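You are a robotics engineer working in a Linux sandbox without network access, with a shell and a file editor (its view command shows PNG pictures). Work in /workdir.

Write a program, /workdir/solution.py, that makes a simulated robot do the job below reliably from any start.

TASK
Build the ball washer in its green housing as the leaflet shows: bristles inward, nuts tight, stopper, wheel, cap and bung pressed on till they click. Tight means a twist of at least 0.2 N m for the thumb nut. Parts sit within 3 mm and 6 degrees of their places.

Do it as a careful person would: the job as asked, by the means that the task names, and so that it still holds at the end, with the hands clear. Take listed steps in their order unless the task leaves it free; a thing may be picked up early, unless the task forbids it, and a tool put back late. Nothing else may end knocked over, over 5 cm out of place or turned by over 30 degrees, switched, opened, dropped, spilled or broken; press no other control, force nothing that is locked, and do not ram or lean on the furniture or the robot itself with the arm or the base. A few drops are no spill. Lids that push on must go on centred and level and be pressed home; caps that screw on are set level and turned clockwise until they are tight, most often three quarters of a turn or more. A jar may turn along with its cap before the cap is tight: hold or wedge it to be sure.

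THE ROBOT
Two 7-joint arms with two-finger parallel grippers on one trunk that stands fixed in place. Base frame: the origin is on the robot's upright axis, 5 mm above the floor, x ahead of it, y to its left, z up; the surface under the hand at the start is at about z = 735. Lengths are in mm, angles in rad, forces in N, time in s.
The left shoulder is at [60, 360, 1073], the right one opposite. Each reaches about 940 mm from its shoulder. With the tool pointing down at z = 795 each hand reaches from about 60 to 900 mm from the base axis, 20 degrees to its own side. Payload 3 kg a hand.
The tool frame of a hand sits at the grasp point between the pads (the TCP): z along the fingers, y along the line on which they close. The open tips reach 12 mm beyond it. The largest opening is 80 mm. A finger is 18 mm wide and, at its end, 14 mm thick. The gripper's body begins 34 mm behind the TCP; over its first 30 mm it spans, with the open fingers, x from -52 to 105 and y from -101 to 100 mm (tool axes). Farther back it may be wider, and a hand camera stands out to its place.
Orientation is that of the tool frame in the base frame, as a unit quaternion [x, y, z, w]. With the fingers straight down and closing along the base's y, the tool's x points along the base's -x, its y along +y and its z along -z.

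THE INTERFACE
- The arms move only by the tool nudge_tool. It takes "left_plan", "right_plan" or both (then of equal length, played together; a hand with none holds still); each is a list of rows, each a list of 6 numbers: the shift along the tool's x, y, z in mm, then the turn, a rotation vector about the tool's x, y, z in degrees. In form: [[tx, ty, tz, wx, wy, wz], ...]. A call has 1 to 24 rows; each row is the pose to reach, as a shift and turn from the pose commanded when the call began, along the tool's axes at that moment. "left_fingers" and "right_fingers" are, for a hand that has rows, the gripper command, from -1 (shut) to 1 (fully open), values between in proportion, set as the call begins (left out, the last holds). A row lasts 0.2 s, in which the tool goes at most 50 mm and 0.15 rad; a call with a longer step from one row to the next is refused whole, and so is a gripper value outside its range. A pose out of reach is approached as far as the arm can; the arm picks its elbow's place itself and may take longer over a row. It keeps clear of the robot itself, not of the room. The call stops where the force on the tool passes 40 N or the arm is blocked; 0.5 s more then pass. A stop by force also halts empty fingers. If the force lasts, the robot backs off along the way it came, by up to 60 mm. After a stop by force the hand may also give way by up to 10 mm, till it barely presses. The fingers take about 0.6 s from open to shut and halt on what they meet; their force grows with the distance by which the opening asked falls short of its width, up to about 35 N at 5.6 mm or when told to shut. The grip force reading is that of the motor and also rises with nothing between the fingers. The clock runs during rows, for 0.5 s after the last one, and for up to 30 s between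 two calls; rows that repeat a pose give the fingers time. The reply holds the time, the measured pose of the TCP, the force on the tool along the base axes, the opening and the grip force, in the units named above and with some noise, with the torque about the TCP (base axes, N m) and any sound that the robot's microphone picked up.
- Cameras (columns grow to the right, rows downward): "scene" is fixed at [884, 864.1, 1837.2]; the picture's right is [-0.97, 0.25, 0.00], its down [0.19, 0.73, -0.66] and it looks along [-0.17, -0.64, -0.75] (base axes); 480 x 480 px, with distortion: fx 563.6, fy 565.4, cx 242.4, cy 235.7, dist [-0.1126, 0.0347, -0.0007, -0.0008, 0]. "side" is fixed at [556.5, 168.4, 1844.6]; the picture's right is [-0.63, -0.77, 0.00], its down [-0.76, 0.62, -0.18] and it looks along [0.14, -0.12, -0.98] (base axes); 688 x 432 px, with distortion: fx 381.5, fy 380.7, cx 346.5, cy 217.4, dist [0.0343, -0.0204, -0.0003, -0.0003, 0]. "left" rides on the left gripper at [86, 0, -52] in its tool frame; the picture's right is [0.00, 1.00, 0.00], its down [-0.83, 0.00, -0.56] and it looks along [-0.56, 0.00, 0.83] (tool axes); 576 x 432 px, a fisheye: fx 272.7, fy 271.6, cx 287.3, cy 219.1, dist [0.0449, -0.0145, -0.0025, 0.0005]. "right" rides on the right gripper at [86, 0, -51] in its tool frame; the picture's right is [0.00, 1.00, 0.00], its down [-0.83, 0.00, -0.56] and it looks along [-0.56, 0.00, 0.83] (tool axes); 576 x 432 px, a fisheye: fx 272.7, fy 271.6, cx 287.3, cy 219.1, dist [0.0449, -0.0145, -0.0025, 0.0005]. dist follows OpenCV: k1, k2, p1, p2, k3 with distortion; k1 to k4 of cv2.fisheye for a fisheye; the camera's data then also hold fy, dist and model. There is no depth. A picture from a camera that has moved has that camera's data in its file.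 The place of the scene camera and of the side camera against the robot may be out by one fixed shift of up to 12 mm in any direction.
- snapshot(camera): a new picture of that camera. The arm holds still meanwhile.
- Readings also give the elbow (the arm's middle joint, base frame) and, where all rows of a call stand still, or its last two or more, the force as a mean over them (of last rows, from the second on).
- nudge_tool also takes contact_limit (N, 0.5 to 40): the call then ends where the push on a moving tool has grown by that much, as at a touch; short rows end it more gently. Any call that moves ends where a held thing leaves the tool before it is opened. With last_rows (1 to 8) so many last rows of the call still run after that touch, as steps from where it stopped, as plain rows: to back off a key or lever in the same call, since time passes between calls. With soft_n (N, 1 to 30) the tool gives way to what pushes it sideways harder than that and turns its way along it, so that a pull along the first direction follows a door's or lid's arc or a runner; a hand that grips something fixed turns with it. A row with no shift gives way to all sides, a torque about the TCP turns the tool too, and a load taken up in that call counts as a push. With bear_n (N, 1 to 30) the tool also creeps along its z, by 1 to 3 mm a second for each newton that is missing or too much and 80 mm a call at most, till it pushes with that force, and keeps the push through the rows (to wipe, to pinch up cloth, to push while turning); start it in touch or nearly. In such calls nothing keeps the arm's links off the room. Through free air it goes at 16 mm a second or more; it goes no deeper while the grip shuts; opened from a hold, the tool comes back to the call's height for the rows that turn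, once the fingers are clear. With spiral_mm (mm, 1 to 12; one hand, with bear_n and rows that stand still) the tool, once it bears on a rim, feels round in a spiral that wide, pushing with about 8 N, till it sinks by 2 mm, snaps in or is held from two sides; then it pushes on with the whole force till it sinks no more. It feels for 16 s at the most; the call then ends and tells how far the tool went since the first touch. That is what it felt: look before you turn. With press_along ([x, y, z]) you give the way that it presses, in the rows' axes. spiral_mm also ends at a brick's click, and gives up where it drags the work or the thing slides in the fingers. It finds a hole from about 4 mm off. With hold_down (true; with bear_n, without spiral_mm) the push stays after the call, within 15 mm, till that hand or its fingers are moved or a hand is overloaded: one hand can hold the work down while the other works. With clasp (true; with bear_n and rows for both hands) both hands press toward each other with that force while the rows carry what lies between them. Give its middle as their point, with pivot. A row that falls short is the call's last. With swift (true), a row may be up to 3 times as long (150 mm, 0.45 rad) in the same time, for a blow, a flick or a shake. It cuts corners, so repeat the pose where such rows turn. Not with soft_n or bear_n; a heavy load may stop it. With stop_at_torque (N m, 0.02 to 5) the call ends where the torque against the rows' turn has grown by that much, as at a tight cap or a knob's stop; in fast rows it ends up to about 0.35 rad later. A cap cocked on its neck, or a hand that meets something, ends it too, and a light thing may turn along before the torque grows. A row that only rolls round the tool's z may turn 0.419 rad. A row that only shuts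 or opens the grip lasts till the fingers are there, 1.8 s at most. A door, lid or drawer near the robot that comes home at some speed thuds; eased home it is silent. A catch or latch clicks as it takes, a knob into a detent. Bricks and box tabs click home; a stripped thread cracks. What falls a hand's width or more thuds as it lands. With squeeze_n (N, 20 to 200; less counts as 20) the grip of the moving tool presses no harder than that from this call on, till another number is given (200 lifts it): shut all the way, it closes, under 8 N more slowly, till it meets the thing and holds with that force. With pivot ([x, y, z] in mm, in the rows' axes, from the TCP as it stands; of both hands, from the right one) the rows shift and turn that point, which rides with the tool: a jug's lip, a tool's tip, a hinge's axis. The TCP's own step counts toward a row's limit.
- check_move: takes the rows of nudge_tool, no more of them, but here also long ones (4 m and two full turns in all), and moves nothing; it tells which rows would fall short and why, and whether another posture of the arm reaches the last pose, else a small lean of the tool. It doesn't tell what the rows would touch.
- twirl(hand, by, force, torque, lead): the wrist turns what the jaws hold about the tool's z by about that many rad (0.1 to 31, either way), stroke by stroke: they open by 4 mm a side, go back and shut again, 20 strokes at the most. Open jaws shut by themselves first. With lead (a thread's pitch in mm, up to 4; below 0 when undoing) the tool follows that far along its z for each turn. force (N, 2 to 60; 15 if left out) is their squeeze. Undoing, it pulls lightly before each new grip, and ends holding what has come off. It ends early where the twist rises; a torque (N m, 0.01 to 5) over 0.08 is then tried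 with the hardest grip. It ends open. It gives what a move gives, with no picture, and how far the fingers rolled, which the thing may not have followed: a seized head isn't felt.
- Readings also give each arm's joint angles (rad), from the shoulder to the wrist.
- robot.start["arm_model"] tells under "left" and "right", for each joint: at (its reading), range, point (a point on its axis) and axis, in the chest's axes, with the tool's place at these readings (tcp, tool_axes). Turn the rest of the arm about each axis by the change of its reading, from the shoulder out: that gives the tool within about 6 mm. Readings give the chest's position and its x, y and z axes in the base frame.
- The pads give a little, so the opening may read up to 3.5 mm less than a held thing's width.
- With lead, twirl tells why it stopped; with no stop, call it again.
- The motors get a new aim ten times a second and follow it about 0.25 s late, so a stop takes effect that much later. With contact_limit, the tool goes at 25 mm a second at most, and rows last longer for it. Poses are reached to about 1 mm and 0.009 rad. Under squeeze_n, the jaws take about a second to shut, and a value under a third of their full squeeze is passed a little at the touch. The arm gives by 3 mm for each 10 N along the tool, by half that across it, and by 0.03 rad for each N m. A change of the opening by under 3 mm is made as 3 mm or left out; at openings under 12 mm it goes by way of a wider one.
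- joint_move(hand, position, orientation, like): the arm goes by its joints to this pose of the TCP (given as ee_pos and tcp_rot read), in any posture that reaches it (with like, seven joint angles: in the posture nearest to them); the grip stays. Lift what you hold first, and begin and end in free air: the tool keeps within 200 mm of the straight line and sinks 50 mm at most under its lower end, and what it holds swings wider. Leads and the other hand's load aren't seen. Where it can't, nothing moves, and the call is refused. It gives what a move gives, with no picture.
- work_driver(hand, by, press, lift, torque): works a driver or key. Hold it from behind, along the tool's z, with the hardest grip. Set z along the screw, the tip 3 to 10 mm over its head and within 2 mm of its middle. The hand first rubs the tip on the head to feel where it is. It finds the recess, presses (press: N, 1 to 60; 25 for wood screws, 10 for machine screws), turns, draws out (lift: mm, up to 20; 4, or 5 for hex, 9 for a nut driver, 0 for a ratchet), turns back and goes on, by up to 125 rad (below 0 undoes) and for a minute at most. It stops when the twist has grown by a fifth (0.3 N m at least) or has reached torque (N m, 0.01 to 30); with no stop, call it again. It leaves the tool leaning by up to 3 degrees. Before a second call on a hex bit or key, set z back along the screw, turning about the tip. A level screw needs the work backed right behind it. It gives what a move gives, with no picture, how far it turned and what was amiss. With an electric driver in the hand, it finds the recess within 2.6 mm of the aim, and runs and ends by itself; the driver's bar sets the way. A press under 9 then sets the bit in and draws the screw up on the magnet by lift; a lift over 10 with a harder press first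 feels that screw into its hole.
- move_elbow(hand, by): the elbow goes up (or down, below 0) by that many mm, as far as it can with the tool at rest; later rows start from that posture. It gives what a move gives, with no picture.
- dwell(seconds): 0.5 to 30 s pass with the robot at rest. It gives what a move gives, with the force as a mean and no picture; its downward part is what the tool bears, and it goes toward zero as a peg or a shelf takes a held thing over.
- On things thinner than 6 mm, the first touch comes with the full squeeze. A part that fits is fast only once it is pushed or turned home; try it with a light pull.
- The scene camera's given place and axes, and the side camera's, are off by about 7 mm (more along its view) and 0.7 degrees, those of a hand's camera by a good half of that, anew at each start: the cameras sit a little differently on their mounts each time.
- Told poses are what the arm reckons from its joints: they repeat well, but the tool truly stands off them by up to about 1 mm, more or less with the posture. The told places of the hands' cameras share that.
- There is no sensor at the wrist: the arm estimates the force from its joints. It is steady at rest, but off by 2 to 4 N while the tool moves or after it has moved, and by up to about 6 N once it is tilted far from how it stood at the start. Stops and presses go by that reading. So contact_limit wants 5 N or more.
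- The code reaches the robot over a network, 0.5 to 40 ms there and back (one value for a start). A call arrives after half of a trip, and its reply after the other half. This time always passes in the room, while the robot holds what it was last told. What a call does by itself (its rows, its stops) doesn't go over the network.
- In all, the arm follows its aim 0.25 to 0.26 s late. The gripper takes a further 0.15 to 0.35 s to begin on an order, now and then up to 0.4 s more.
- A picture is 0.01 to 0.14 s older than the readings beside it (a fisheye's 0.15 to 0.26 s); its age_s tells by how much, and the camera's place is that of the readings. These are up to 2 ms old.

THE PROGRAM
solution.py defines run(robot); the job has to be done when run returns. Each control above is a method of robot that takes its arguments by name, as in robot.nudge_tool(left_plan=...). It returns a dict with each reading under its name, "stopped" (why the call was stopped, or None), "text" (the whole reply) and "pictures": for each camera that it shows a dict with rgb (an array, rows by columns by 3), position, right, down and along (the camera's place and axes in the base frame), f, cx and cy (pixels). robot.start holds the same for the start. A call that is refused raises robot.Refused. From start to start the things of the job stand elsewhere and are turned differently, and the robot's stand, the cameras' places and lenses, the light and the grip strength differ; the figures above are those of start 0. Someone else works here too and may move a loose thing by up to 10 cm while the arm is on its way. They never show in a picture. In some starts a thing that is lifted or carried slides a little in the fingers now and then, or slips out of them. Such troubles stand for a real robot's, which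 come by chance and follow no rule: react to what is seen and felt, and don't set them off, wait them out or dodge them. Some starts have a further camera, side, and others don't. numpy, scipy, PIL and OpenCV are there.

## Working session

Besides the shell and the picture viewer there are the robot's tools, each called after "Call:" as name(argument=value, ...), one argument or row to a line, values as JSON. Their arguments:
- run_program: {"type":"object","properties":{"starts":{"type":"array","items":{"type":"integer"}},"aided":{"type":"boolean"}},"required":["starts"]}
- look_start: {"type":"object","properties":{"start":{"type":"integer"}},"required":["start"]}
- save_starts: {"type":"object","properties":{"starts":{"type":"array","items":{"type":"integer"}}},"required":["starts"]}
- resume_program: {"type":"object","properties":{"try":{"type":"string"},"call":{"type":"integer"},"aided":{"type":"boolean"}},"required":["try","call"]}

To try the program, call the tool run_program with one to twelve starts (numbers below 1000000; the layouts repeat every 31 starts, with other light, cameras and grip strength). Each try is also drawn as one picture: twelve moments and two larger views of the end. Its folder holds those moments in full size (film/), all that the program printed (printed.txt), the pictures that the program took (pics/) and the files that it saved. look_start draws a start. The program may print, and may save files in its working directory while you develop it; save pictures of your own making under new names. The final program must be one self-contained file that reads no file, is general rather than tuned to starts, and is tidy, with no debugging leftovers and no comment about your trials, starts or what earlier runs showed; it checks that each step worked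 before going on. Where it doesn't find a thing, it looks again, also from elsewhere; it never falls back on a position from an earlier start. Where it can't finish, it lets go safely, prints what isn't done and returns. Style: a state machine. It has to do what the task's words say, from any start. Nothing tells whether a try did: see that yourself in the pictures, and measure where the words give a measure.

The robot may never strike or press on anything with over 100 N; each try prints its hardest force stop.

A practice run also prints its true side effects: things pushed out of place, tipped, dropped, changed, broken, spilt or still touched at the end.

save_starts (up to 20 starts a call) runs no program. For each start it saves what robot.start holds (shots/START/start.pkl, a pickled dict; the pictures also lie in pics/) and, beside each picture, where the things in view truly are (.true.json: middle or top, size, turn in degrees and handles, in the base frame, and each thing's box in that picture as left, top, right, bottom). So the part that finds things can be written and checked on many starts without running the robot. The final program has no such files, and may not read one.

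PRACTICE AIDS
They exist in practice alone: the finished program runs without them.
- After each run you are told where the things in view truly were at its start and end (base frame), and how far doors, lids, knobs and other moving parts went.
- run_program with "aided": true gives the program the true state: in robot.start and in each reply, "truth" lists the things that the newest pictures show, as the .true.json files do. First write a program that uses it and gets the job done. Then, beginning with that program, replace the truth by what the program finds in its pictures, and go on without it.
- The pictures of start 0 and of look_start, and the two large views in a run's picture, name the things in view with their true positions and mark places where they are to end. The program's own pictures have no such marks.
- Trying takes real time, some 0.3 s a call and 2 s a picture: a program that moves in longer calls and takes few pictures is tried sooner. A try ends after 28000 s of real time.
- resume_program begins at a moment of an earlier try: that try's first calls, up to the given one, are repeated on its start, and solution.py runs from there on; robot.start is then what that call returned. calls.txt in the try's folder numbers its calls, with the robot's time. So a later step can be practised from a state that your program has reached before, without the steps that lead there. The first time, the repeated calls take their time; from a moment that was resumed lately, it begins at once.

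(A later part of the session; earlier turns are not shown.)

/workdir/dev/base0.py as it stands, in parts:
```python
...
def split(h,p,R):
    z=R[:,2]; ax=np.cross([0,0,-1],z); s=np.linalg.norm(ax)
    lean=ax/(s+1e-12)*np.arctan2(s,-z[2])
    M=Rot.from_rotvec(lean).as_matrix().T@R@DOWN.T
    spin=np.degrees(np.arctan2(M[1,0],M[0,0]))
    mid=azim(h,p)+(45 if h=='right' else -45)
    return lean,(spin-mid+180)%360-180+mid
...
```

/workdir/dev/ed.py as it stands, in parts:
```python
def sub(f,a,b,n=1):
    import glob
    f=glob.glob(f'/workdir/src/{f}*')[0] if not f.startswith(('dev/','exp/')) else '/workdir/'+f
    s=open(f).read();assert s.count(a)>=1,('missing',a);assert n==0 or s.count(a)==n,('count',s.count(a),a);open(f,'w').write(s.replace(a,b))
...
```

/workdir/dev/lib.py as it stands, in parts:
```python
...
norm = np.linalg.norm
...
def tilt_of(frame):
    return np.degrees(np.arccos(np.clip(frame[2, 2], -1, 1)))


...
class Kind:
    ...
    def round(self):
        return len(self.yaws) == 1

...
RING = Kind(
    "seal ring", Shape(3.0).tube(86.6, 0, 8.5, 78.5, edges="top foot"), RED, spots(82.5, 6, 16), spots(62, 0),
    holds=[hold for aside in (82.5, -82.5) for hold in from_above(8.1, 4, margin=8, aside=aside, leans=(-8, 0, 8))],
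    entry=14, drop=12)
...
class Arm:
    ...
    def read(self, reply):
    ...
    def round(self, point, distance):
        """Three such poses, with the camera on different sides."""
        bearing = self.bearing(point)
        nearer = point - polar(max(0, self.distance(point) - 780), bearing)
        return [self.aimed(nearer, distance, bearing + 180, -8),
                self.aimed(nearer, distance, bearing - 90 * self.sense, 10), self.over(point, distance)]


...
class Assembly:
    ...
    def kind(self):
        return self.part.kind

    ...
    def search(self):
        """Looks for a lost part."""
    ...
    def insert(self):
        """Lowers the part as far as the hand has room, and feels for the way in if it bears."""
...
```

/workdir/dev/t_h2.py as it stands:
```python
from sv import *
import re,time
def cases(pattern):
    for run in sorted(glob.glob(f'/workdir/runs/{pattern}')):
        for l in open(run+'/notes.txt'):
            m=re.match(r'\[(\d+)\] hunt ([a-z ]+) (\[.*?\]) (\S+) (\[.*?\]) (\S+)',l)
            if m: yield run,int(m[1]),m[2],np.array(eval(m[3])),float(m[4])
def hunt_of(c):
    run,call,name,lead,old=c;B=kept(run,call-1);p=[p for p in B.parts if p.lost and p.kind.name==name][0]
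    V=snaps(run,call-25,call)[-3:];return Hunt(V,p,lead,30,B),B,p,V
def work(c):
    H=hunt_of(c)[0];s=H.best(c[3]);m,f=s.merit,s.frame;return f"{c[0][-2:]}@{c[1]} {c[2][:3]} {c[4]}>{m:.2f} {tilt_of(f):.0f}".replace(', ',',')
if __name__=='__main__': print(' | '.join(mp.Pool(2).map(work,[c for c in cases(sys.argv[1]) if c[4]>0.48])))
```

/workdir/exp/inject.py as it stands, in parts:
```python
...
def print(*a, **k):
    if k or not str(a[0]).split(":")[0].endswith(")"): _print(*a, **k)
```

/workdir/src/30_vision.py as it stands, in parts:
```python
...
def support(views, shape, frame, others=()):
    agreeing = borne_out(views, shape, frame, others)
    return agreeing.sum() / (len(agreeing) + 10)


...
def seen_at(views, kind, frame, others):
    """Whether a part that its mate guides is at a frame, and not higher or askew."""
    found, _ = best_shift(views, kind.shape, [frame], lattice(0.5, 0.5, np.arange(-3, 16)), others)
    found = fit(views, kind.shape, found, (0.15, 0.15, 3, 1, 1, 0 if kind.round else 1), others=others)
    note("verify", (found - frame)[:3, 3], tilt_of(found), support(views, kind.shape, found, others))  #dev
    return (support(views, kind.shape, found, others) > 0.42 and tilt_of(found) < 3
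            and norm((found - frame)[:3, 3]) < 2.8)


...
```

```bash
cd /workdir && cat src/50_plan.py src/55_fallen.py
```

```text
# ----------------------------------------------------------------------------------------------
# Planning: which arm takes a part, and how
# ----------------------------------------------------------------------------------------------

LEFTWARD = np.array([0.0, 1.0, 0.0])
ROLLS = np.array([turn(LEFTWARD * angle) for angle in range(0, 360, 15)])
SPINS = np.array([upright(0, yaw) for yaw in FACINGS])
HANDOVER_COST, MOST_HANDOVERS = 6.0, 3


class Relief:
    """A map of how high things stand on the table, each widened by a margin."""
    CORNER, CELLS, SCALE = np.array([50.0, -1100.0]), (4400, 2500), 2.0

    def __init__(self, bodies, table, margin):
        self.table = table
        self.tenths = np.zeros(self.CELLS, np.uint16)
        patches = []
        for shape, frame in bodies:
            if tilt_of(frame) > 3:
                patches += [(point[2], [point, point], 3, False) for point in apply(frame, shape.skin)]
                continue
            for x, y, radius, bore, _, top in shape.tubes:
                middle = (radius + bore) / 2 if bore > 20 else 0
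                patches.append((frame[2, 3] + top, apply(frame, spots(middle, 0, 60) + (x, y, 0)),
                                radius - middle, False))
            for corners, top in shape.plans:
                patches.append((frame[2, 3] + top, apply(frame, np.pad(corners, ((0, 0), (0, 1)))), 0, True))
        for top, line, girth, filled in sorted(patches, key=lambda patch: patch[0]):
            cells = np.int32((np.array(line)[:, :2] - self.CORNER) * self.SCALE * 16)
            value = max(0.0, 10 * (top - table))
            thickness = max(1, int(2 * (girth + margin) * self.SCALE))
            cv2.polylines(self.tenths, [cells], True, value, thickness, shift=4)
            if filled:
                cv2.fillConvexPoly(self.tenths, cells, value, shift=4)

    def above(self, points):
        """How high each of the points is over what stands under it."""
        column, row = np.moveaxis(np.int32((points[..., :2] - self.CORNER) * self.SCALE + 0.5), -1, 0)
        heights = self.tenths[row.clip(0, self.CELLS[0] - 1), column.clip(0, self.CELLS[1] - 1)]
        return points[..., 2] - heights / 10 - self.table

    def room(self, points):
        """How far the points could sink."""
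        return self.above(points).min()

    def openness(self, point):
        """How high a point is, on the whole, over what stands round it."""
        return self.above(point + np.vstack([spots(radius, 0, 16) for radius in (15, 30, 45, 60, 100)])).mean()


class Site:
    """The room that a hand has round one part."""

    def __init__(self, kind, frame, bodies, table):
        self.kind, self.frame, self.table = kind, frame, table
        self.frames = frame @ SPINS[:None if kind.round else 1]     # all the same to the part
        self.for_fingers = [Relief(bodies, table, margin) for margin in (0, 2)]
        self.for_hand = [Relief([*bodies, (kind.shape, frame)], table, margin) for margin in (4, 12)]

    def lack(self, arm, tool, opening):
        """How much higher the hand has to stay, and how cramped it is there."""
        fingers = np.vstack([apply(tool @ frame, FINGER_SKIN) for frame in finger_frames(opening)])
        skin = arm.skin(tool)
        must = max(0.0, 0.8 - self.for_fingers[0].room(fingers), 3 - self.for_hand[0].room(skin))
        wishes = np.array([-self.for_fingers[1].room(fingers), 8 - self.for_hand[1].room(skin)])
        return must, 0.1 * (must + np.clip(wishes - must, 0, 10).sum())

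    def costs(self, arm, hold, slack, frames):
        """How bad a hold is at each of the frames: infinite where it is out of reach, or where the
        hand has to stay higher than the slack."""
        tools = frames @ hold.tool
        costs = hold.cost + np.maximum(arm.strain(tools), arm.strain(pose(UP * 100) @ tools))
        for index in np.flatnonzero(np.isfinite(costs)):
            must, cramp = self.lack(arm, tools[index], hold.opening)
            costs[index] += np.inf if must > slack else cramp + (0 if slack > 3 else 0.5 * must)
        return costs

    def takes(self, arms, holds, slack, skews=(0,)):
        """The best take for each arm and hold that has one, with the first of the skews that will do."""
        takes = []
        for arm, hold in itertools.product(arms, holds):
            for skew in skews:
                costs = self.costs(arm, hold.askew(skew), slack, self.frames)
                if np.isfinite(costs.min()):
                    takes.append(Take(costs.min(), arm, hold, self.frames[np.argmin(costs)], skew))
                    break
        return takes

    def is_easy(self, arms):
        return any(take.cost < 8 for take in self.takes(arms, self.kind.usable_holds, 0))

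    def touch(self, arms, way=(0, 0, 0)):
        """The best take with shut fingertips on the part that has room all along a way, or None."""
        skin = apply(self.frame, self.kind.shape.skin)
        spot = 0.4 * skin.mean(axis=0) + 0.6 * skin[skin @ way >= np.quantile(skin @ way, 0.9)].mean(axis=0)
        top = spot - UP * Relief([(self.kind.shape, self.frame)], self.table, 8).above(spot)
        for hold in from_above(0, 0, margin=0, leans=sorted(LEANS, key=abs)):
            hold.tool = shifted(hold.tool, -apply(hold.tool, (0, 0, TIP)) * (1, 1, 0))
            for arm in sorted(arms, key=lambda arm: arm.distance(top)):
                costs = sum(self.costs(arm, hold, 0, pose(point) @ SPINS) for point in spaced(top, top + way, 25))
                if np.isfinite(costs.min()):
                    return Take(costs.min(), arm, hold, pose(top) @ SPINS[np.argmin(costs)])
        return None


@dataclass
class Take:
    """An arm that holds a part at a frame."""
    cost: float
    arm: Arm = None
    hold: Hold = None
    frame: np.ndarray = None
    skew: float = 0.0

    @property
    def tool(self):
        return self.frame @ self.hold.askew(self.skew).tool

    @property
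    def opening(self):
        return self.hold.askew(self.skew).opening

    def behind(self, distance):
        return self.tool @ pose(-distance * UP)

    def above(self, kind, room):
        """The tool's pose with its fingertips that far over the part, ready to come down round it."""
        closing = self.tool[:3, 1]
        tips = apply(self.tool, [(side * PAD_HALF, 0, TIP) for side in (1, -1)])
        rise = apply(self.frame, kind.shape.skin)[:, 2].max() + room - tips[:, 2].min()
        return shifted(self.tool, rise * unit(UP - closing * closing[2]))


def cheapest(routes):
    """The cheapest of some routes, each a list of takes; empty if there is none."""
    return min(routes, key=route_cost, default=[])


def route_cost(route):
    return sum(take.cost for take in route) if route else 100.0


def meeting_strain(arm, axes):
    """How awkward each of a stack of tool axes is between the arms, pointing at the other hand."""
    across, _, along = np.moveaxis(axes * [[1], [arm.sense], [1]], -1, 0)
    level = across + across[:, 2:] / (1.001 - along[:, 2:]) * (along - UP)
    twist = np.abs(wrap(heading(level.T) - 215))
    return np.where((twist < 96) & (along[:, 2] < 0.1) & (np.abs(along[:, 0] - 0.2) < 0.33),
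                    twist / 100 + np.abs(along[:, 0] - 0.1) + along[:, 2], np.inf)


def handover(kind, giver, arm, hold):
    """The two takes with which the giver and another arm hold a part between them, if there are any."""
    for held in giver.hold.spun[:None if kind.round else 1]:
        given, taken = held.tool[:3, :3], hold.tool[:3, :3]
        if given[:, 2] @ taken[:, 2] < 0.1:
            axes = ROLLS @ turn(swing(unit(taken[:, 2] - given[:, 2]), arm.sense * LEFTWARD))
            costs = meeting_strain(giver.arm, axes @ given) + meeting_strain(arm, axes @ taken)
            if np.isfinite(costs.min()) and not (hold.sweeps(held.skin, 2) or held.sweeps(hold.skin, 2)):
                frame = pose(0, axes[np.argmin(costs)])
                return [Take(HANDOVER_COST + costs.min(), giver.arm, held, frame), Take(hold.cost, arm, hold, frame)]
    return []


def direct_route(routes, places):
    return cheapest([*route, place] for route in routes for place in places
                    if place.arm is route[-1].arm and place.hold is route[-1].hold)


def passed_on(kind, routes, takers):
    """For each arm and hold, the cheapest of the routes that a handover can lengthen to it."""
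    routes, longer = sorted(routes, key=route_cost), []
    for arm, hold in takers:
        for route in routes:
            if route[-1].arm is not arm and (takes := handover(kind, route[-1], arm, hold)):
                longer.append(route + takes)
                break
    return longer


def best_route(part, arms, picks, places):
    """The takes from one of the picks to one of the places, with as few handovers as will do."""
    kind, routes = part.kind, [[pick] for pick in picks]
    route = direct_route(routes, places)
    for earlier in range(MOST_HANDOVERS):
        if not route and places:
            if earlier:
                routes = passed_on(kind, routes, itertools.product(arms, part.holds()))
            route = direct_route(passed_on(kind, routes, [(place.arm, place.hold) for place in places]), places)
    return route


def best_stroke(site, arms, holds):
    """The take at which the best clockwise stroke on a nut begins, and the stroke's angle."""
    best, angle = Take(np.inf), 0.0
    for arm, hold in itertools.product(arms, holds):
        costs = site.costs(arm, hold, 0, site.frames)
        for first, count in itertools.product(range(len(costs)), range(4, 22)):
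            cost = costs[np.arange(first, first - count, -1)].max() + 25 / count
            if cost < best.cost:
                best, angle = Take(cost, arm, hold, site.frames[first]), FACINGS[count - 1]
    return best, angle



# ----------------------------------------------------------------------------------------------
# Finding a part that has fallen, and may lie in any position
# ----------------------------------------------------------------------------------------------

FLIPS = [(0, 0, 0), (180, 0, 0), (0, 180, 0), (0, 0, 180)]
LIKELY, SURE = 0.45, 0.6    # merits of what is probably the part, and of what surely is


def ranked(entries):
    """Pairs of a frame and its score, the best first."""
    return sorted(entries, key=lambda entry: -entry[1])


def on_edges(views, kind, frames, others=()):
    return best_shift(views, kind.shape, frames, lattice(3, 1.5, (-3, -1.5, 0, 1.5, 3)), others)


@dataclass
class Sighting:
    """A frame fitted to the views, how well they bear it out, and how many edge points it explains."""
    frame: np.ndarray
    merit: float
    edges: int


def look_alikes(views, kind, frame, others):
    """The sightings near a frame and near those turned end for end."""
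    shape = kind.shape
    for flip in FLIPS[:2 if kind.round else 4]:
        variant, _ = on_edges(views, kind, [frame @ pose(shape.middle, turn(flip)) @ pose(-shape.middle)], others)
        variant = fit_free(views, kind, variant, others, (6, 4, 3, 2, 2))
        bristles = np.mean([view.bristle_contrast(shape, variant, others) for view in views])
        yield Sighting(variant, support(views, shape, variant, others) + bristles,
                       borne_out(views, shape, variant, others).sum())


def likeliest(kind, sightings):
    """The sighting with most merit, or one in the same place that explains clearly more edges."""
    best = max(sightings, key=lambda seen: seen.merit)
    return max((seen for seen in sightings if norm(apply(seen.frame - best.frame, kind.shape.middle)) < 8),
               key=lambda seen: seen.merit + 0.6 * np.log(1 + seen.edges))


def swung(views, shape, frame, tool, others=()):
    """Of the frames to which a held part may have swung and slid, the one that lies best on edges."""
    pivot, closing = apply(tool, UP * 6), tool[:3, 1]
    frames = [moved(frame, np.append((0, 0, 0), angle * closing), pivot) for angle in range(-90, 91, 4)]
    slides = (lattice(18, 1.3) + (0, 9, 0)) @ tool[:3, [0, 2, 1]].T
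    return best_shift(views, shape, frames, slides, others)[0]


def checked_frame(views, kind, frame, tool, others):
    """The frame of a held part, which may have swung between the pads or been taken for a look-alike."""
    sightings = []
    for start, trust in ((frame, 0.15), (swung(views, kind.shape, frame, tool, others), 0.1)):
        unflipped, *flipped = look_alikes(views, kind, start, others)
        sightings += [replace(unflipped, merit=unflipped.merit + trust), *flipped]
    checked_frame.last = [round(float(seen.merit), 2) for seen in sightings]; checked_frame.all = sightings  #dev
    return likeliest(kind, sightings).frame


class Trace:
    """What one view says for and against a part, drawn on the plane of the table."""
    STEP = 2.0

    def __init__(self, view, kind, middle, reach, bench):
        points = middle + lattice(reach, self.STEP)
        self.eye, self.corner = view.camera[:3, 3], points[0]
        pixels = view.project(points)
        own, ground = (sample(view.mask(colour), pixels) for colour in (kind.colour, WOOD + GREEN))
        values = np.maximum(0.4 - 1.4 * ground, 2 * own - 1)
        for other, frame in bench.known():
            if norm((frame[:3, 3] - middle)[:2]) < reach + 150 or other is LEAFLET:
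                back = inverse(frame)
                behind = other.shape.hides(apply(back, points), apply(back, self.eye), 1.5)
                behind &= (own < 0.5) | (sample(view.mask(other.colour), pixels) > 0.5)
                values[behind] = np.minimum(values[behind], -0.1)
        side = int(np.sqrt(len(points)))
        values, unseen = np.float32(values).reshape(side, side), ~view.shows(points).reshape(side, side)
        patch = cv2.getStructuringElement(cv2.MORPH_ELLIPSE, (int(2.5 * kind.shape.size / self.STEP) | 1,) * 2)
        foreign, own = (cv2.morphologyEx(np.uint8((values > level) | unseen), cv2.MORPH_OPEN, patch) > 0
                        for level in (-0.3, 0.5))
        values[own | foreign & (values < 0.5)] = -0.5       # patches that are too large to be the part
        values[unseen] = 0
        self.map = cv2.GaussianBlur(values, (0, 0), 0.7)

    def cast(self, points):
        rays = points - self.eye
        return self.eye[:2] + rays[..., :2] * ((self.corner[2] - self.eye[2]) / rays[..., 2:])

    def at(self, shadows):
        return sample(self.map, (shadows - self.corner[:2]) / self.STEP)

    def filled(self, clouds):
        """For clouds of points: how well each lies within the trace, and how much of it it covers."""
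        shadows = self.cast(clouds)
        x, y = np.moveaxis(shadows - shadows.mean(axis=-2, keepdims=True), -1, 0) * (self.eye - clouds)[..., 2]
        return self.at(shadows).mean(axis=-1), np.sqrt(dot(x, x) * dot(y, y) - dot(x, y) ** 2)


class Grain:
    """Where one view has edges of each direction, for trying an outline at many places at once."""
    DIRECTIONS, REACH = 12, 24

    def __init__(self, view, middle, places):
        pixels, maps = np.moveaxis(np.indices(view.size), 0, -1), []
        for angle in np.arange(self.DIRECTIONS) * 180 / self.DIRECTIONS:
            contrast = np.float32(view.contrast(pixels, polar(1, angle)[:2]) * (1 - view.disregarded.T))
            contrast = cv2.GaussianBlur(cv2.dilate(contrast, None), (0, 0), 1.5)
            maps.append(np.pad(contrast[::2, ::2], self.REACH))
        self.view = view
        self.windows = sliding_window_view(maps - np.mean(maps, axis=0), (2 * self.REACH + 1,) * 2, (1, 2))
        cells = (view.project(places) - view.project(middle)) / 2 + self.REACH
        self.cells = tuple(np.int32(cells.T + 0.5).clip(0, 2 * self.REACH))

    def scores(self, shape, frame):
        """How well a shape lies on edges when it is shifted from the middle to each of the places."""
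        _, pixels, normals = (values[::2] for values in self.view.outline(shape, frame))
        directions = np.int32(np.rint(heading(normals.T) * self.DIRECTIONS / 180)) % self.DIRECTIONS
        columns, rows = np.int32(pixels.T / 2 + 0.5)
        return self.windows[directions, columns, rows].sum(axis=0)[self.cells] / (len(pixels) + 15)


class Hunt:
    """The search for one part in a few views of one place."""

    def __init__(self, views, part, middle, reach, bench):
        self.views, self.reach, self.bench = views, reach, bench
        self.kind = kind = part.kind
        self.middle = np.append(middle[:2], bench.table)
        self.size = kind.shape.size
        self.traces = [Trace(view, kind, self.middle, reach + self.size + 60, bench) for view in views]
        self.relief = Relief(bench.bodies(), bench.table, 0.0)
        self.haunts = [frame for frame in bench.haunts(part) if norm((frame[:3, 3] - middle)[:2]) < reach + self.size]
        self.random = np.random.default_rng(0)
        self.points = self.random.permutation(kind.shape.skin)[:100] - kind.shape.middle
        self.coloured = (self.points + kind.shape.middle)[:, 2] < kind.coloured
        for view, (shape, frame) in itertools.product(views, bench.bodies()):
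            view.disregard(shape, frame, [body for body in bench.around(frame) if body[1] is not frame])
        self.starts = self.haunts + (self.nudged(part.frame) if part.taken_at is None else [])

    def nudged(self, frame):
        """Of the frames a little shifted or tilted from one, those that lie best on edges."""
        found = [best_shift(self.views, self.kind.shape, [frame @ pose(0, turn(lean))], lattice(20, 1.6),
                            self.bench.around(frame))
                 for lean in ((0, 0, 0), *spots(8, 0, 8), *spots(15, 0, 14))]
        return [frame for frame, _ in ranked(found)[:8]]

    def misfit(self, frame):
        """How badly the part would rest at a frame: buried in other things, or high over them."""
        cloud = apply(frame, self.points + self.kind.shape.middle)
        buried = cloud[:, 2] < self.bench.table - 3
        for shape, place in self.bench.bodies():
            if shape is not TRAY and norm((place - frame)[:3, 3]) < 2 * (shape.size + self.size):
                buried |= shape.contains(apply(inverse(place), cloud), 2.5)
        return buried.mean() + 0.01 * max(0, self.relief.room(cloud) - 8)

    def leads(self, count):
        """The points at which all views show something of the part's colour."""
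        feet = self.middle + lattice(self.reach, 4)
        points = (feet - UP * self.relief.above(feet)[:, None])[:, None] + UP * [[6], [16], [28]]
        scores = np.mean([trace.at(trace.cast(points + aside)) for trace in self.traces for aside in spots(5, 0, 5)], axis=0)
        leads = []
        while len(leads) < count and scores.max() > 0.1:
            leads.append(points.reshape(-1, 3)[np.argmax(scores)])
            scores[norm((feet - leads[-1])[:, :2], axis=1) < 15 + self.size] = 0
        return leads

    def cover(self, clouds):
        """How well clouds of points fill the traces, and rest on what is under them."""
        within, area = np.moveaxis([trace.filled(clouds[:, self.coloured]) for trace in self.traces], 1, 0)
        gap = self.relief.above(clouds)
        return ((within + 0.6 * np.log(area)).mean(axis=0) - (gap < -2).mean(axis=-1)
                - 0.02 * np.abs(np.maximum(gap.min(axis=-1), -10)))

    def by_colour(self, lead):
        """Frames near a lead that cover the traces well: many random ones settle, and the worst drop out."""
        turns = Rotation.random(2000, self.random).as_matrix()
        places = (lead - turns @ self.points[self.coloured].mean(axis=0)
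                  + self.random.normal(size=(len(turns), 3)) * self.size * (0.4, 0.4, 0.15))
        scores = np.full(len(turns), -np.inf)
        for spread in np.geomspace(0.3, 0.02, 120):
            steps = self.random.normal(size=(2, len(turns), 3)) * spread
            new_turns, new_places = Rotation.from_rotvec(steps[0]).as_matrix() @ turns, places + steps[1] * self.size / 2
            new_scores = self.cover(self.points @ new_turns.transpose(0, 2, 1) + new_places[:, None])
            better = new_scores > scores + 0.012 * (new_places - places)[:, 2]
            turns[better], places[better], scores[better] = new_turns[better], new_places[better], new_scores[better]
            kept = np.argsort(-scores)[:max(200, int(0.95 * len(turns)))]
            turns, places, scores = turns[kept], places[kept], scores[kept]
        return [pose(place - axes @ self.kind.shape.middle, axes) for axes, place in zip(turns, places)]

    def by_edges(self, lead):
        """Frames near a lead that lie well on edges: the best of many random ones, each bettered in steps."""
        shape, places = self.kind.shape, lead + lattice(24, 2, range(-16, 17, 2))
        grains = [Grain(view, lead, places) for view in self.views]
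        buried = self.relief.above(places) < -8

        def placed(axes):
            frame = pose(lead - axes @ shape.middle, axes)
            scores = sum(grain.scores(shape, frame) for grain in grains) - buried
            return shifted(frame, places[np.argmax(scores)] - lead), scores.max()

        turns = Rotation.random(400 if self.kind.round else 1500, self.random).as_matrix()
        found = [placed(axes) for axes in turns]
        for count, spread in ((200, 7), (120, 5), (80, 4), (60, 3), (60, 2)):
            found = ranked(found)[:count]
            for index, (frame, _) in enumerate(found):
                trials = [placed(turn(step) @ frame[:3, :3]) for step in self.random.normal(0, spread, (2, 3))]
                found[index] = ranked([found[index], *trials])[0]
        return [frame for frame, _ in found]

    def likely(self, frames):
        """Those frames that lie best on edges, and differ in their slant."""
        chosen = []
        for frame, _ in ranked(on_edges(self.views, self.kind, [frame]) for frame in frames):
            if all(np.abs(dot(frame.T[:3], other.T[:3]))[2 * self.kind.round:].min() < 0.97 for other in chosen):
                chosen.append(frame)
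        return chosen[:8]

    def variants(self, frame):
        """The sightings of a frame's look-alikes, with their colour and their place weighed in."""
        others = self.bench.around(frame)
        for seen in look_alikes(self.views, self.kind, frame, others):
            cloud = apply(seen.frame, self.points[self.coloured] + self.kind.shape.middle)
            colour = np.concatenate([trace.at(trace.cast(cloud))[view.shows(cloud, others)]
                                     for view, trace in zip(self.views, self.traces)])
            seen.merit *= 1 + 0.5 * colour.sum() / (len(cloud) * len(self.views))
            expected = any(self.kind.alike(seen.frame, haunt) for haunt in self.haunts)
            seen.merit += 0.2 if expected else -self.misfit(seen.frame)
            if (self.kind is RING and tilt_of(seen.frame) > 90) or self.bench.has_one(self.kind, seen.frame):
                seen.merit = -1.0
            yield seen

    def best(self, lead):
        """The likeliest way for the part to stand or lie near a lead."""
        frames = self.likely(self.by_colour(lead)) + self.likely(self.by_edges(lead))
        for height in {lead[2] - self.relief.above(lead), self.bench.table + self.kind.stands}:
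            frames += find(self.views, self.kind, np.append(lead[:2], height), self.size + 10)
        frames += [frame for frame in self.starts if norm((frame[:3, 3] - lead)[:2]) < self.size + 20]
        found = [seen for frame in frames for seen in self.variants(frame)]
        for seen in sorted(found, key=lambda seen: -seen.merit)[:3]:
            found += self.variants(seen.frame)
        self.found = found  #dev
        seen = likeliest(self.kind, found)
        frame = seen.frame
        if tilt_of(frame) * self.size < 110:
            frame = moved(frame, np.append((0, 0, 0), swing(frame[:3, 2], UP)), apply(frame, self.kind.shape.middle))
        sunk = -np.quantile(self.relief.above(apply(frame, self.kind.shape.skin)), 0.05)
        return replace(seen, frame=raised(frame, 0.7 * sunk if 0 < sunk < 3.5 else 0))

    def promising(self):
        """The middles of what may be the part, the likeliest first."""
        found = [*map(self.best, self.leads(4)), *(seen for frame in self.starts for seen in self.variants(frame))]
        found.sort(key=lambda seen: -seen.merit)
        return [apply(seen.frame, self.kind.shape.middle) for seen in found if seen.merit > 0.8 * LIKELY]
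```

```bash
cd /workdir && cat src/60_bench.py; cat dev/ed.py; ls runs | tail -25; ls dev
```

```text
# ----------------------------------------------------------------------------------------------
# What is known of the things on the table
# ----------------------------------------------------------------------------------------------

TRAY_HOLES = {BUSH: (0, -47), GROOVE_BRUSH: (50, -40), POST: (50, 35)}      # from the cap's hole
HOLDER_HEIGHT = Shape(300.0).tube(900, 0, 18, edges="")                     # hides the feet of what stands in one


def places_beside(housing, sense):
    """Points to look at, on the right (sense 1) or left (-1) half of the table."""
    return apply(upright(housing[:3, 3], heading(housing[:3, 3])),
                 [(x, y * sense, 0) for x, y in ((-110, -190), (50, -250), (20, -400), (-90, -290))])


@dataclass(eq=False)
class Part:
    kind: Kind
    frame: np.ndarray
    lost: bool = False              # it has not been seen since it was at that frame
    taken_at: np.ndarray = None
    seat: np.ndarray = None         # set once it is built in
    turns: float = 0.0              # how far a nut has been screwed on
    done: bool = False
    shunned: tuple = ()             # holds with which a hand did not get at it

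    def holds(self, spare=True):
        return [hold for hold in (self.kind.usable_holds if spare else self.kind.holds)
                if all(map(hold.differs, self.shunned))]


class Bench:
    def __init__(self, housing):
        self.housing = housing
        self.table = housing[2, 3]
        self.fixtures = [(HOUSING, housing)]
        self.leaflet = []
        self.parts = []

    def known(self, without=None):
        return self.leaflet + [(part.kind, part.frame) for part in self.parts if part is not without and not part.lost]

    def bodies(self, without=None):
        return self.fixtures + [(kind.shape, frame) for kind, frame in self.known(without)]

    def around(self, frame, without=None):
        """The bodies that may hide something at a frame."""
        return [(shape, place) for shape, place in self.bodies(without)
                if shape is not LEAFLET.shape and norm((place - frame)[:2, 3]) < 210]

    def site(self, part, frame):
        return Site(part.kind, frame, self.bodies(part), self.table)

    def all_of(self, kind):
        return [part for part in self.parts if part.kind is kind]

    def free_seats(self, kind):
        return [seat for seat in STEPS[kind] if all(part.seat is not seat for part in self.parts)]

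    def undone(self):
        return [kind for kind in STEPS if not all(part.done for part in self.all_of(kind))]

    def build_in(self, part, seat):
        part.frame, part.seat, part.lost, part.done = self.housing @ seat, seat, False, part.kind is not NUT

    def note_if_seated(self, part):
        """A part that needs neither pressing nor screwing may have slid into its place by itself."""
        for seat in [] if part.kind.proud else self.free_seats(part.kind):
            if part.kind.alike(part.frame, self.housing @ seat):
                self.build_in(part, seat)

    def has_one(self, kind, frame):
        """Whether a part of that kind is known to be there already."""
        return any(other is kind and norm(apply(frame - place, kind.shape.middle)) < 11 for other, place in self.known())

    def haunts(self, part):
        """The frames at which a lost part is likelier to be than at any other."""
        seats = [self.housing @ raised(seat, part.kind.proud) for seat in self.free_seats(part.kind)]
        return [frame for frame in (part.frame, part.taken_at, *seats) if frame is not None]

    def meeting_point(self):
        x, y = self.housing[:2, 3] - polar(140, heading(self.housing[:3, 3]))[:2]
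        return np.array([min(x, 610), np.clip(y, -120, 120), self.table + 250])

    def vacant_places(self, part):
        """Points of the table among those where parts were laid out, the most open first."""
        feet = [np.append((other.frame if other.taken_at is None else other.taken_at)[:2, 3], self.table)
                for other in self.parts]
        places = [(first + second) / 2 for first, second in itertools.combinations_with_replacement(feet, 2)]
        return sorted(places, key=Relief(self.bodies(part), self.table, 0).openness, reverse=True)[:40:4]

    def way_out(self, part):
        """The least shift that brings a part out from under what juts from the tub."""
        relief, skin = Relief(self.bodies(part), self.table, 1.5), apply(part.frame, part.kind.shape.skin)
        x, y, z = skin.mean(axis=0) - self.housing[:3, 3]
        lengths = range(0, 30, 3) if 78 < np.hypot(x, y) < 128 and z < 40 else ()
        ways = (way for length in lengths for way in spots(length, 0, 16) if relief.room(skin + way) > -15)
        return next(ways, np.zeros(3))

    def free_ways(self, part):
        """The shifts by which a part could be drawn; first those that touch least and end on open ground."""
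        relief, skin = Relief(self.bodies(part), self.table, 0), apply(part.frame, part.kind.shape.skin)

        def overlap(way):
            shares = (relief.above(skin + spaced(0 * way, way, 5)[:, None]) < -2).mean(axis=1)
            return shares.max() - shares[0]

        ways = [way for length in (20, 45, 80) for way in spots(length, 0, 16) if overlap(way) < 0.15]
        return sorted(ways, key=lambda way: 200 * overlap(way) + 0.05 * norm(way) - relief.openness(skin.mean(axis=0) + way))

    def take_stock(self, views):
        """Finds the leaflet, the holders and the parts; what isn't found counts as lost."""
        behind = self.housing[:3, 3] + polar(260, heading(self.housing[:3, 3]))
        self.leaflet = [(LEAFLET, frame) for frame, _ in colour_guesses(views, LEAFLET, behind, 200, 1)]
        for again, (kind, seats) in itertools.product((False, True), STEPS.items()):
            if len(self.all_of(kind)) < len(seats) and kind not in TRAY_HOLES:
                self.parts = [part for part in self.parts if part.kind is not kind]
                others = [(HOLDER_HEIGHT, self.housing)] * bool(kind.stands) + self.bodies() * again
                frames = find(views, kind, self.housing[:3, 3] + UP * kind.stands, 600, others, len(seats))
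                self.parts += [Part(kind, frame) for frame in frames]
        self.find_rack()
        self.find_tray(views)
        self.parts += [Part(kind, self.housing, lost=True)
                       for kind, seats in STEPS.items() for _ in seats[len(self.all_of(kind)):]]

    def find_rack(self):
        brushes = self.all_of(STIFF_BRUSH) + self.all_of(SOFT_BRUSH)
        if len(brushes) > 2:
            feet = sorted((part.frame[:3, 3] for part in brushes), key=lambda foot: foot[1])
            yaw = heading(feet[-1] - feet[0]) - 90
            for part in brushes:
                part.frame = upright(part.frame[:3, 3], yaw)
                self.fixtures.append((RACK_SLOT, raised(part.frame, -part.kind.stands)))

    def find_tray(self, views):
        for cap, bung in zip(self.all_of(CAP), self.all_of(BUNG)):
            tray = upright((*cap.frame[:2, 3], self.table), heading((bung.frame - cap.frame)[:3, 3]) - 90)
            self.fixtures.append((TRAY, tray))
            for kind, hole in TRAY_HOLES.items():
                guess = tray @ pose((*hole, kind.stands))
                frame, share = pin_down(nearest_views(views, guess[:3, 3]), kind, guess, [(TRAY, tray)])
                self.parts.append(Part(kind, frame, lost=share < 0.35))

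def sub(f,a,b,n=1):
    import glob
    f=glob.glob(f'/workdir/src/{f}*')[0] if not f.startswith(('dev/','exp/')) else '/workdir/'+f
    s=open(f).read();assert s.count(a)>=1,('missing',a);assert n==0 or s.count(a)==n,('count',s.count(a),a);open(f,'w').write(s.replace(a,b))
def between(f,a,b,new):
    import glob
    f=glob.glob(f'/workdir/src/{f}*')[0];s=open(f).read();i=s.index(a);j=s.index(b,i+1) if b else len(s);open(f,'w').write(s[:i]+new+s[j:])
034_start113
034_start114
034_start115
034_start116
034_start117
035_start118
035_start119
035_start120
035_start121
035_start122
035_start123
035_start124
035_start125
035_start126
035_start127
035_start128
035_start129
036_start121
036_start130
036_start132
036_start133
036_start139
036_start141
036_start144
036_start152
base0.py
cal005.pkl
cal_all.pkl
cal_all2.pkl
calls.py
ctx.py
dd.py
drops.py
eases.py
ed.py
edge.pkl
fk.py
geo.py
hunt.pkl
hv.py
inserts.py
lib.py
lib_old.py
lim.pkl
logview.py
m_all.py
m_all2.py
m_col.py
m_h2.py
m_housing.py
m_parts.py
m_rack.py
m_side.py
meas.py
mont.py
names.py
ov.py
parts_all.pkl
plan_new.pkl
plan_old.pkl
pushes.py
pv.py
rec.py
recorder.py
show_start.py
sift005.pkl
sift_cal.py
slides.py
slips.py
src_v1
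stands.py
stats.py
story.py
sv.py
t1.py
t2.py
t_121.py
t_133.py
t_all.py
t_draw.py
t_edge.py
t_edge2.py
t_edge3.py
t_fb.py
t_find.py
t_h2.py
t_held.py
t_hunt.py
t_lab.py
t_lab2.py
t_leaf.py
t_leaf2.py
t_lim.py
t_nut.py
t_plan.py
t_ring.py
t_route.py
t_x.py
trk.py
util.py
why.py
worlds.pkl
```

```bash
cd /workdir && cat dev/t_fb.py | head -40; python - <<'E'
import glob,re,collections
import numpy as np
D=collections.defaultdict(list)
for r in sorted(glob.glob('runs/03[56]_*')):
    try: L=open(r+'/notes.txt').read().split('\n')
    except Exception as e:
        f=glob.glob(r+'/**/notes.txt',recursive=True)
        if not f: continue
        L=open(f[0]).read().split('\n')
    k=None;n=0
    for l in L:
        if '==' in l:
            m=re.search(r'== ([a-z ]+?) \[',l); k=m.group(1) if m else k; n=0
        if ' verify' in l or l.startswith('verify'):
            nums=re.findall(r'-?\d+\.?\d*(?:e-?\d+)?',l.split('verify')[1])
            D[(k,min(n,1))].append([float(x) for x in nums]); n+=1
for k,v in D.items():
    v=np.array(v); print(k,len(v),'z',np.round(np.percentile(v[:,2],[0,10,50,90,100]),1),'sh',np.round(np.percentile(v[:,4],[0,10,50,100]),2),'tilt',np.round(v[:,3].max(),1))
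E
```

```text
from t_h2 import *
def get(d):
    S=[s for s in pickle.load(open(d+'/states.pkl','rb')) if s['tag']=='insert' and s['kind']=='floor brush']
    if not S: return []
    s=S[-1];out=[]
    calls=[int(m[1]) for l in open(d+'/notes.txt') if (m:=re.match(r'\[(\d+)\] verify',l)) and s['call']<int(m[1])<s['call']+26]
    for k,c in enumerate(calls[:2]):
        V=snaps(d,c-16,c)[-(3 if k else 1):];B=kept(d,c-1);p=B.all_of(FLOOR_BRUSH)[0];f=s['goal'];others=B.around(f,p);row=[]
        for shape in (FLOOR_BRUSH.shape,Shape().tube(52.8,0,4,edges="top").tube(12.8,11,28,4.2),Shape().tube(52.8,0,4,edges="top foot").tube(12.8,11,28,4.2),Shape().tube(52.8,0,4,edges="").circle(52.8,2).tube(12.8,11,28,4.2)):
            g,_=best_shift(V,shape,[f],lattice(0.5,0.5,np.arange(-3,16)),others)
            g=fit(V,shape,g,(0.15,0.15,3,1,1,0),others=others);row+=[(g-f)[2,3],support(V,shape,g,others)]
        out.append([k]+row)
    return out
R=np.array(sum(mp.Pool(2).map(get,sorted(glob.glob('/workdir/runs/03[3-6]*'))),[]))
for k in (0,1):
    r=R[R[:,0]==k][:,1:];print(k,len(r));print(np.percentile(r,[0,25,50,75,100],axis=0).round(2))
('floor brush', 0) 20 z [-2.8 -2.3 -1.8 -1.  -0.7] sh [0.43 0.47 0.59 0.76] tilt 1.1
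('stiff brush', 0) 60 z [-1.3 -0.5  0.4  0.9  3.1] sh [0.36 0.48 0.58 0.72] tilt 1.7
('soft brush', 0) 58 z [-0.6 -0.3  0.4  1.3  3.3] sh [0.35 0.5  0.58 0.81] tilt 1.6
('seal ring', 0) 20 z [-1.3 -0.9 -0.7 -0.2 -0.1] sh [0.41 0.65 0.76 0.84] tilt 1.2
('rotor brush', 0) 19 z [-0.7 -0.5  0.1  0.9  1.2] sh [0.71 0.76 0.82 0.88] tilt 1.3
('cover', 0) 19 z [-0.2 -0.   0.2  0.6  1. ] sh [0.79 0.81 0.85 0.9 ] tilt 0.5
('thumb nut', 0) 57 z [-3.7 -2.4 -1.  -0.1  0.5] sh [0.44 0.59 0.74 0.85] tilt 1.4
('thumb nut', 1) 63 z [-3.3 -1.3 -0.3  0.7  1.1] sh [0.57 0.66 0.72 0.85] tilt 1.4
('stopper', 0) 19 z [-1.  -0.3  0.1  0.9  1.4] sh [0.6  0.66 0.74 0.88] tilt 1.6
('bearing bush', 0) 19 z [-5.6 -2.  -1.7 -0.7 -0.7] sh [0.51 0.68 0.75 0.8 ] tilt 1.7
('wheel', 0) 19 z [-1.6 -1.6 -0.5  0.   0.5] sh [0.48 0.56 0.69 0.82] tilt 3.0
('groove brush', 0) 20 z [-2.2 -0.2  0.3  0.8  1.5] sh [0.05 0.53 0.64 0.74] tilt 1.3
('towel post', 0) 19 z [-1.  -0.7  0.1  1.3  1.6] sh [0.59 0.69 0.78 0.85] tilt 0.5
('cap', 0) 19 z [-0.7  0.   0.4  1.   1.1] sh [0.73 0.79 0.88 0.9 ] tilt 1.3
('bung', 0) 19 z [0.2 0.6 0.8 1.3 2. ] sh [0.5  0.52 0.65 0.71] tilt 0.9
('bearing bush', 1) 1 z [-0.9 -0.9 -0.9 -0.9 -0.9] sh [0.72 0.72 0.72 0.72] tilt 1.1
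('stiff brush', 1) 4 z [-1.3 -1.1 -0.6 -0.5 -0.5] sh [0.53 0.55 0.59 0.64] tilt 0.4
('soft brush', 1) 3 z [-0.5 -0.4  0.   0.1  0.1] sh [0.51 0.51 0.53 0.62] tilt 0.7
('wheel', 1) 1 z [-1.4 -1.4 -1.4 -1.4 -1.4] sh [0.59 0.59 0.59 0.59] tilt 1.2
('floor brush', 1) 1 z [-2.2 -2.2 -2.2 -2.2 -2.2] sh [0.65 0.65 0.65 0.65] tilt 0.5
('groove brush', 1) 1 z [2.1 2.1 2.1 2.1 2.1] sh [0.13 0.13 0.13 0.13] tilt 0.6
('seal ring', 1) 1 z [3.5 3.5 3.5 3.5 3.5] sh [0.6 0.6 0.6 0.6] tilt 1.2
```

```bash
cd /workdir && python - <<'E'
import sys; sys.path.insert(0,'dev')
from ed import *
sub('30','''    return (support(views, kind.shape, found, others) > 0.42 and tilt_of(found) < 3
            and norm((found - frame)[:3, 3]) < 2.8)
''','''    x, y, rise = (found - frame)[:3, 3]
    return (support(views, kind.shape, found, others) > (0.52 if kind is RING else 0.42)
            and tilt_of(found) < 3 and np.hypot(x, y) < 2 and -4 < rise < 2.8)
''')
E
which black yapf autopep8 pyflakes pycodestyle; awk 'length>104 && !/#dev$/ {print FILENAME":"FNR": "length}' src/*.py | wc -l;  awk 'length>110 && !/#dev$/ {print FILENAME":"FNR": "$0}' src/*.py
```

```text
93
src/20_models.py:234:         return norm(apply(off, middle) - middle) < 2.5 and (tilt_of(off) if self.round else norm(turn_vector(off))) < 4
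src/20_models.py:256: BODY = Kind("housing", HOUSING, GREEN, SQUARE * 113 + (-3, 0, 8), SQUARE * 133 + (-3, 0, 0), range(-78, 79, 3))
src/20_models.py:264:     holds=[hold for aside in (82.5, -82.5) for hold in from_above(8.1, 4, margin=8, aside=aside, leans=(-8, 0, 8))],
src/20_models.py:268:     Shape().tube(18, 0, 33.3, edges="top foot", bristles=True).tube(5, 33.3, 86, edges="flank").circle(3.4, 88),
src/20_models.py:276:     "thumb nut", Shape().tube(13, 4, 13.3, 3.25, edges="top foot flank").tube(7, 0, 4, 3.25, edges="foot flank"),
src/20_models.py:303:     Shape().tube(4.8, 0, 30, edges="foot flank").tube(6.8, 30, 85, edges="foot flank").flank(6.8, 85, 92, flare=0.74)
src/20_models.py:308:     "bung", Shape().tube(6, 0, 10, edges="foot flank").tube(11.4, 10, 13, edges="top foot").tube(7.8, 13, 29.4),
src/30_vision.py:213:         return [(view, shape, shifted(placed, state[6:]) if off else placed, others) for view, off in zip(views, foreign)]
src/50_plan.py:50:         return self.above(point + np.vstack([spots(radius, 0, 16) for radius in (15, 30, 45, 60, 100)])).mean()
src/50_plan.py:102:                 costs = sum(self.costs(arm, hold, 0, pose(point) @ SPINS) for point in spaced(top, top + way, 25))
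src/50_plan.py:163:                 return [Take(HANDOVER_COST + costs.min(), giver.arm, held, frame), Take(hold.cost, arm, hold, frame)]
src/50_plan.py:191:             route = direct_route(passed_on(kind, routes, [(place.arm, place.hold) for place in places]), places)
src/55_fallen.py:32:         variant, _ = on_edges(views, kind, [frame @ pose(shape.middle, turn(flip)) @ pose(-shape.middle)], others)
src/55_fallen.py:82:         patch = cv2.getStructuringElement(cv2.MORPH_ELLIPSE, (int(2.5 * kind.shape.size / self.STEP) | 1,) * 2)
src/55_fallen.py:99:         x, y = np.moveaxis(shadows - shadows.mean(axis=-2, keepdims=True), -1, 0) * (self.eye - clouds)[..., 2]
src/55_fallen.py:136:         self.haunts = [frame for frame in bench.haunts(part) if norm((frame[:3, 3] - middle)[:2]) < reach + self.size]
src/55_fallen.py:164:         scores = np.mean([trace.at(trace.cast(points + aside)) for trace in self.traces for aside in spots(5, 0, 5)], axis=0)
src/55_fallen.py:186:             new_turns, new_places = Rotation.from_rotvec(steps[0]).as_matrix() @ turns, places + steps[1] * self.size / 2
src/55_fallen.py:189:             turns[better], places[better], scores[better] = new_turns[better], new_places[better], new_scores[better]
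src/55_fallen.py:210:                 trials = [placed(turn(step) @ frame[:3, :3]) for step in self.random.normal(0, spread, (2, 3))]
src/55_fallen.py:218:             if all(np.abs(dot(frame.T[:3], other.T[:3]))[2 * self.kind.round:].min() < 0.97 for other in chosen):
src/55_fallen.py:249:             frame = moved(frame, np.append((0, 0, 0), swing(frame[:3, 2], UP)), apply(frame, self.kind.shape.middle))
src/55_fallen.py:255:         found = [*map(self.best, self.leads(4)), *(seen for frame in self.starts for seen in self.variants(frame))]
src/60_bench.py:7: HOLDER_HEIGHT = Shape(300.0).tube(900, 0, 18, edges="")                     # hides the feet of what stands in one
src/60_bench.py:41:         return self.leaflet + [(part.kind, part.frame) for part in self.parts if part is not without and not part.lost]
src/60_bench.py:74:         return any(other is kind and norm(apply(frame - place, kind.shape.middle)) < 11 for other, place in self.known())
src/60_bench.py:109:         return sorted(ways, key=lambda way: 200 * overlap(way) + 0.05 * norm(way) - relief.openness(skin.mean(axis=0) + way))
src/70_machine.py:134:             tools = [*(arm.over(place, 285) for place in places), arm.aimed(last, 305, heading(housing[:3, 3]) + 180, 0)]
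src/70_machine.py:188:         routes = [{part: direct_route([[pick] for pick in picks[part]], takes) for part in loose} for takes in places]
src/70_machine.py:194:             self.part, self.arms, self.picks(self.part, holds, SKEWS), self.places(self.part, self.seat, holds))
src/70_machine.py:202:         return self.bench.site(part, self.bench.housing @ seat).takes(self.arms, holds, part.kind.drop + slack)
src/70_machine.py:253:             arm.move(raised(pick.tool, min(lack, PICK_SLACK)) @ pose((0, aside, 0)), stride=4, rest=2, contact_limit=8)
src/70_machine.py:261:         free, up = shifted(arm.tool, self.bench.way_out(self.part)), pick.frame[:3, 2] if tilt_of(pick.frame) < 45 else UP
src/70_machine.py:291:         give.frame = pose(self.bench.meeting_point() - give.frame[:3, :3] @ self.kind.shape.middle, give.frame[:3, :3])
src/70_machine.py:408:                 or seen_at(self.look_round(apply(frame, self.kind.shape.middle), 200), self.kind, frame, others))
src/70_machine.py:420:         take, angle = best_stroke(self.bench.site(self.part, self.part.frame), self.arms, self.part.holds(spare=False))
src/70_machine.py:433:             return [moved(first, np.append((0, 0, 0), -UP * angle), self.part.frame[:3, 3]) for angle in angles]
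src/70_machine.py:455:             if not self.stroke(first, min(angle, 360 * (RUN_DOWN - nut.turns) + 5), push=1.5 if nut.turns < 1 else 0.2):
src/70_machine.py:530:         print("Not done: " + ", ".join(kind.name for kind in undone) if undone else "The ball washer is built.")which: no black in (/usr/local/sbin:/usr/local/bin:/usr/sbin:/usr/bin:/sbin:/bin)
which: no yapf in (/usr/local/sbin:/usr/local/bin:/usr/sbin:/usr/bin:/sbin:/bin)
which: no autopep8 in (/usr/local/sbin:/usr/local/bin:/usr/sbin:/usr/bin:/sbin:/bin)
which: no pyflakes in (/usr/local/sbin:/usr/local/bin:/usr/sbin:/usr/bin:/sbin:/bin)
which: no pycodestyle in (/usr/local/sbin:/usr/local/bin:/usr/sbin:/usr/bin:/sbin:/bin)
```

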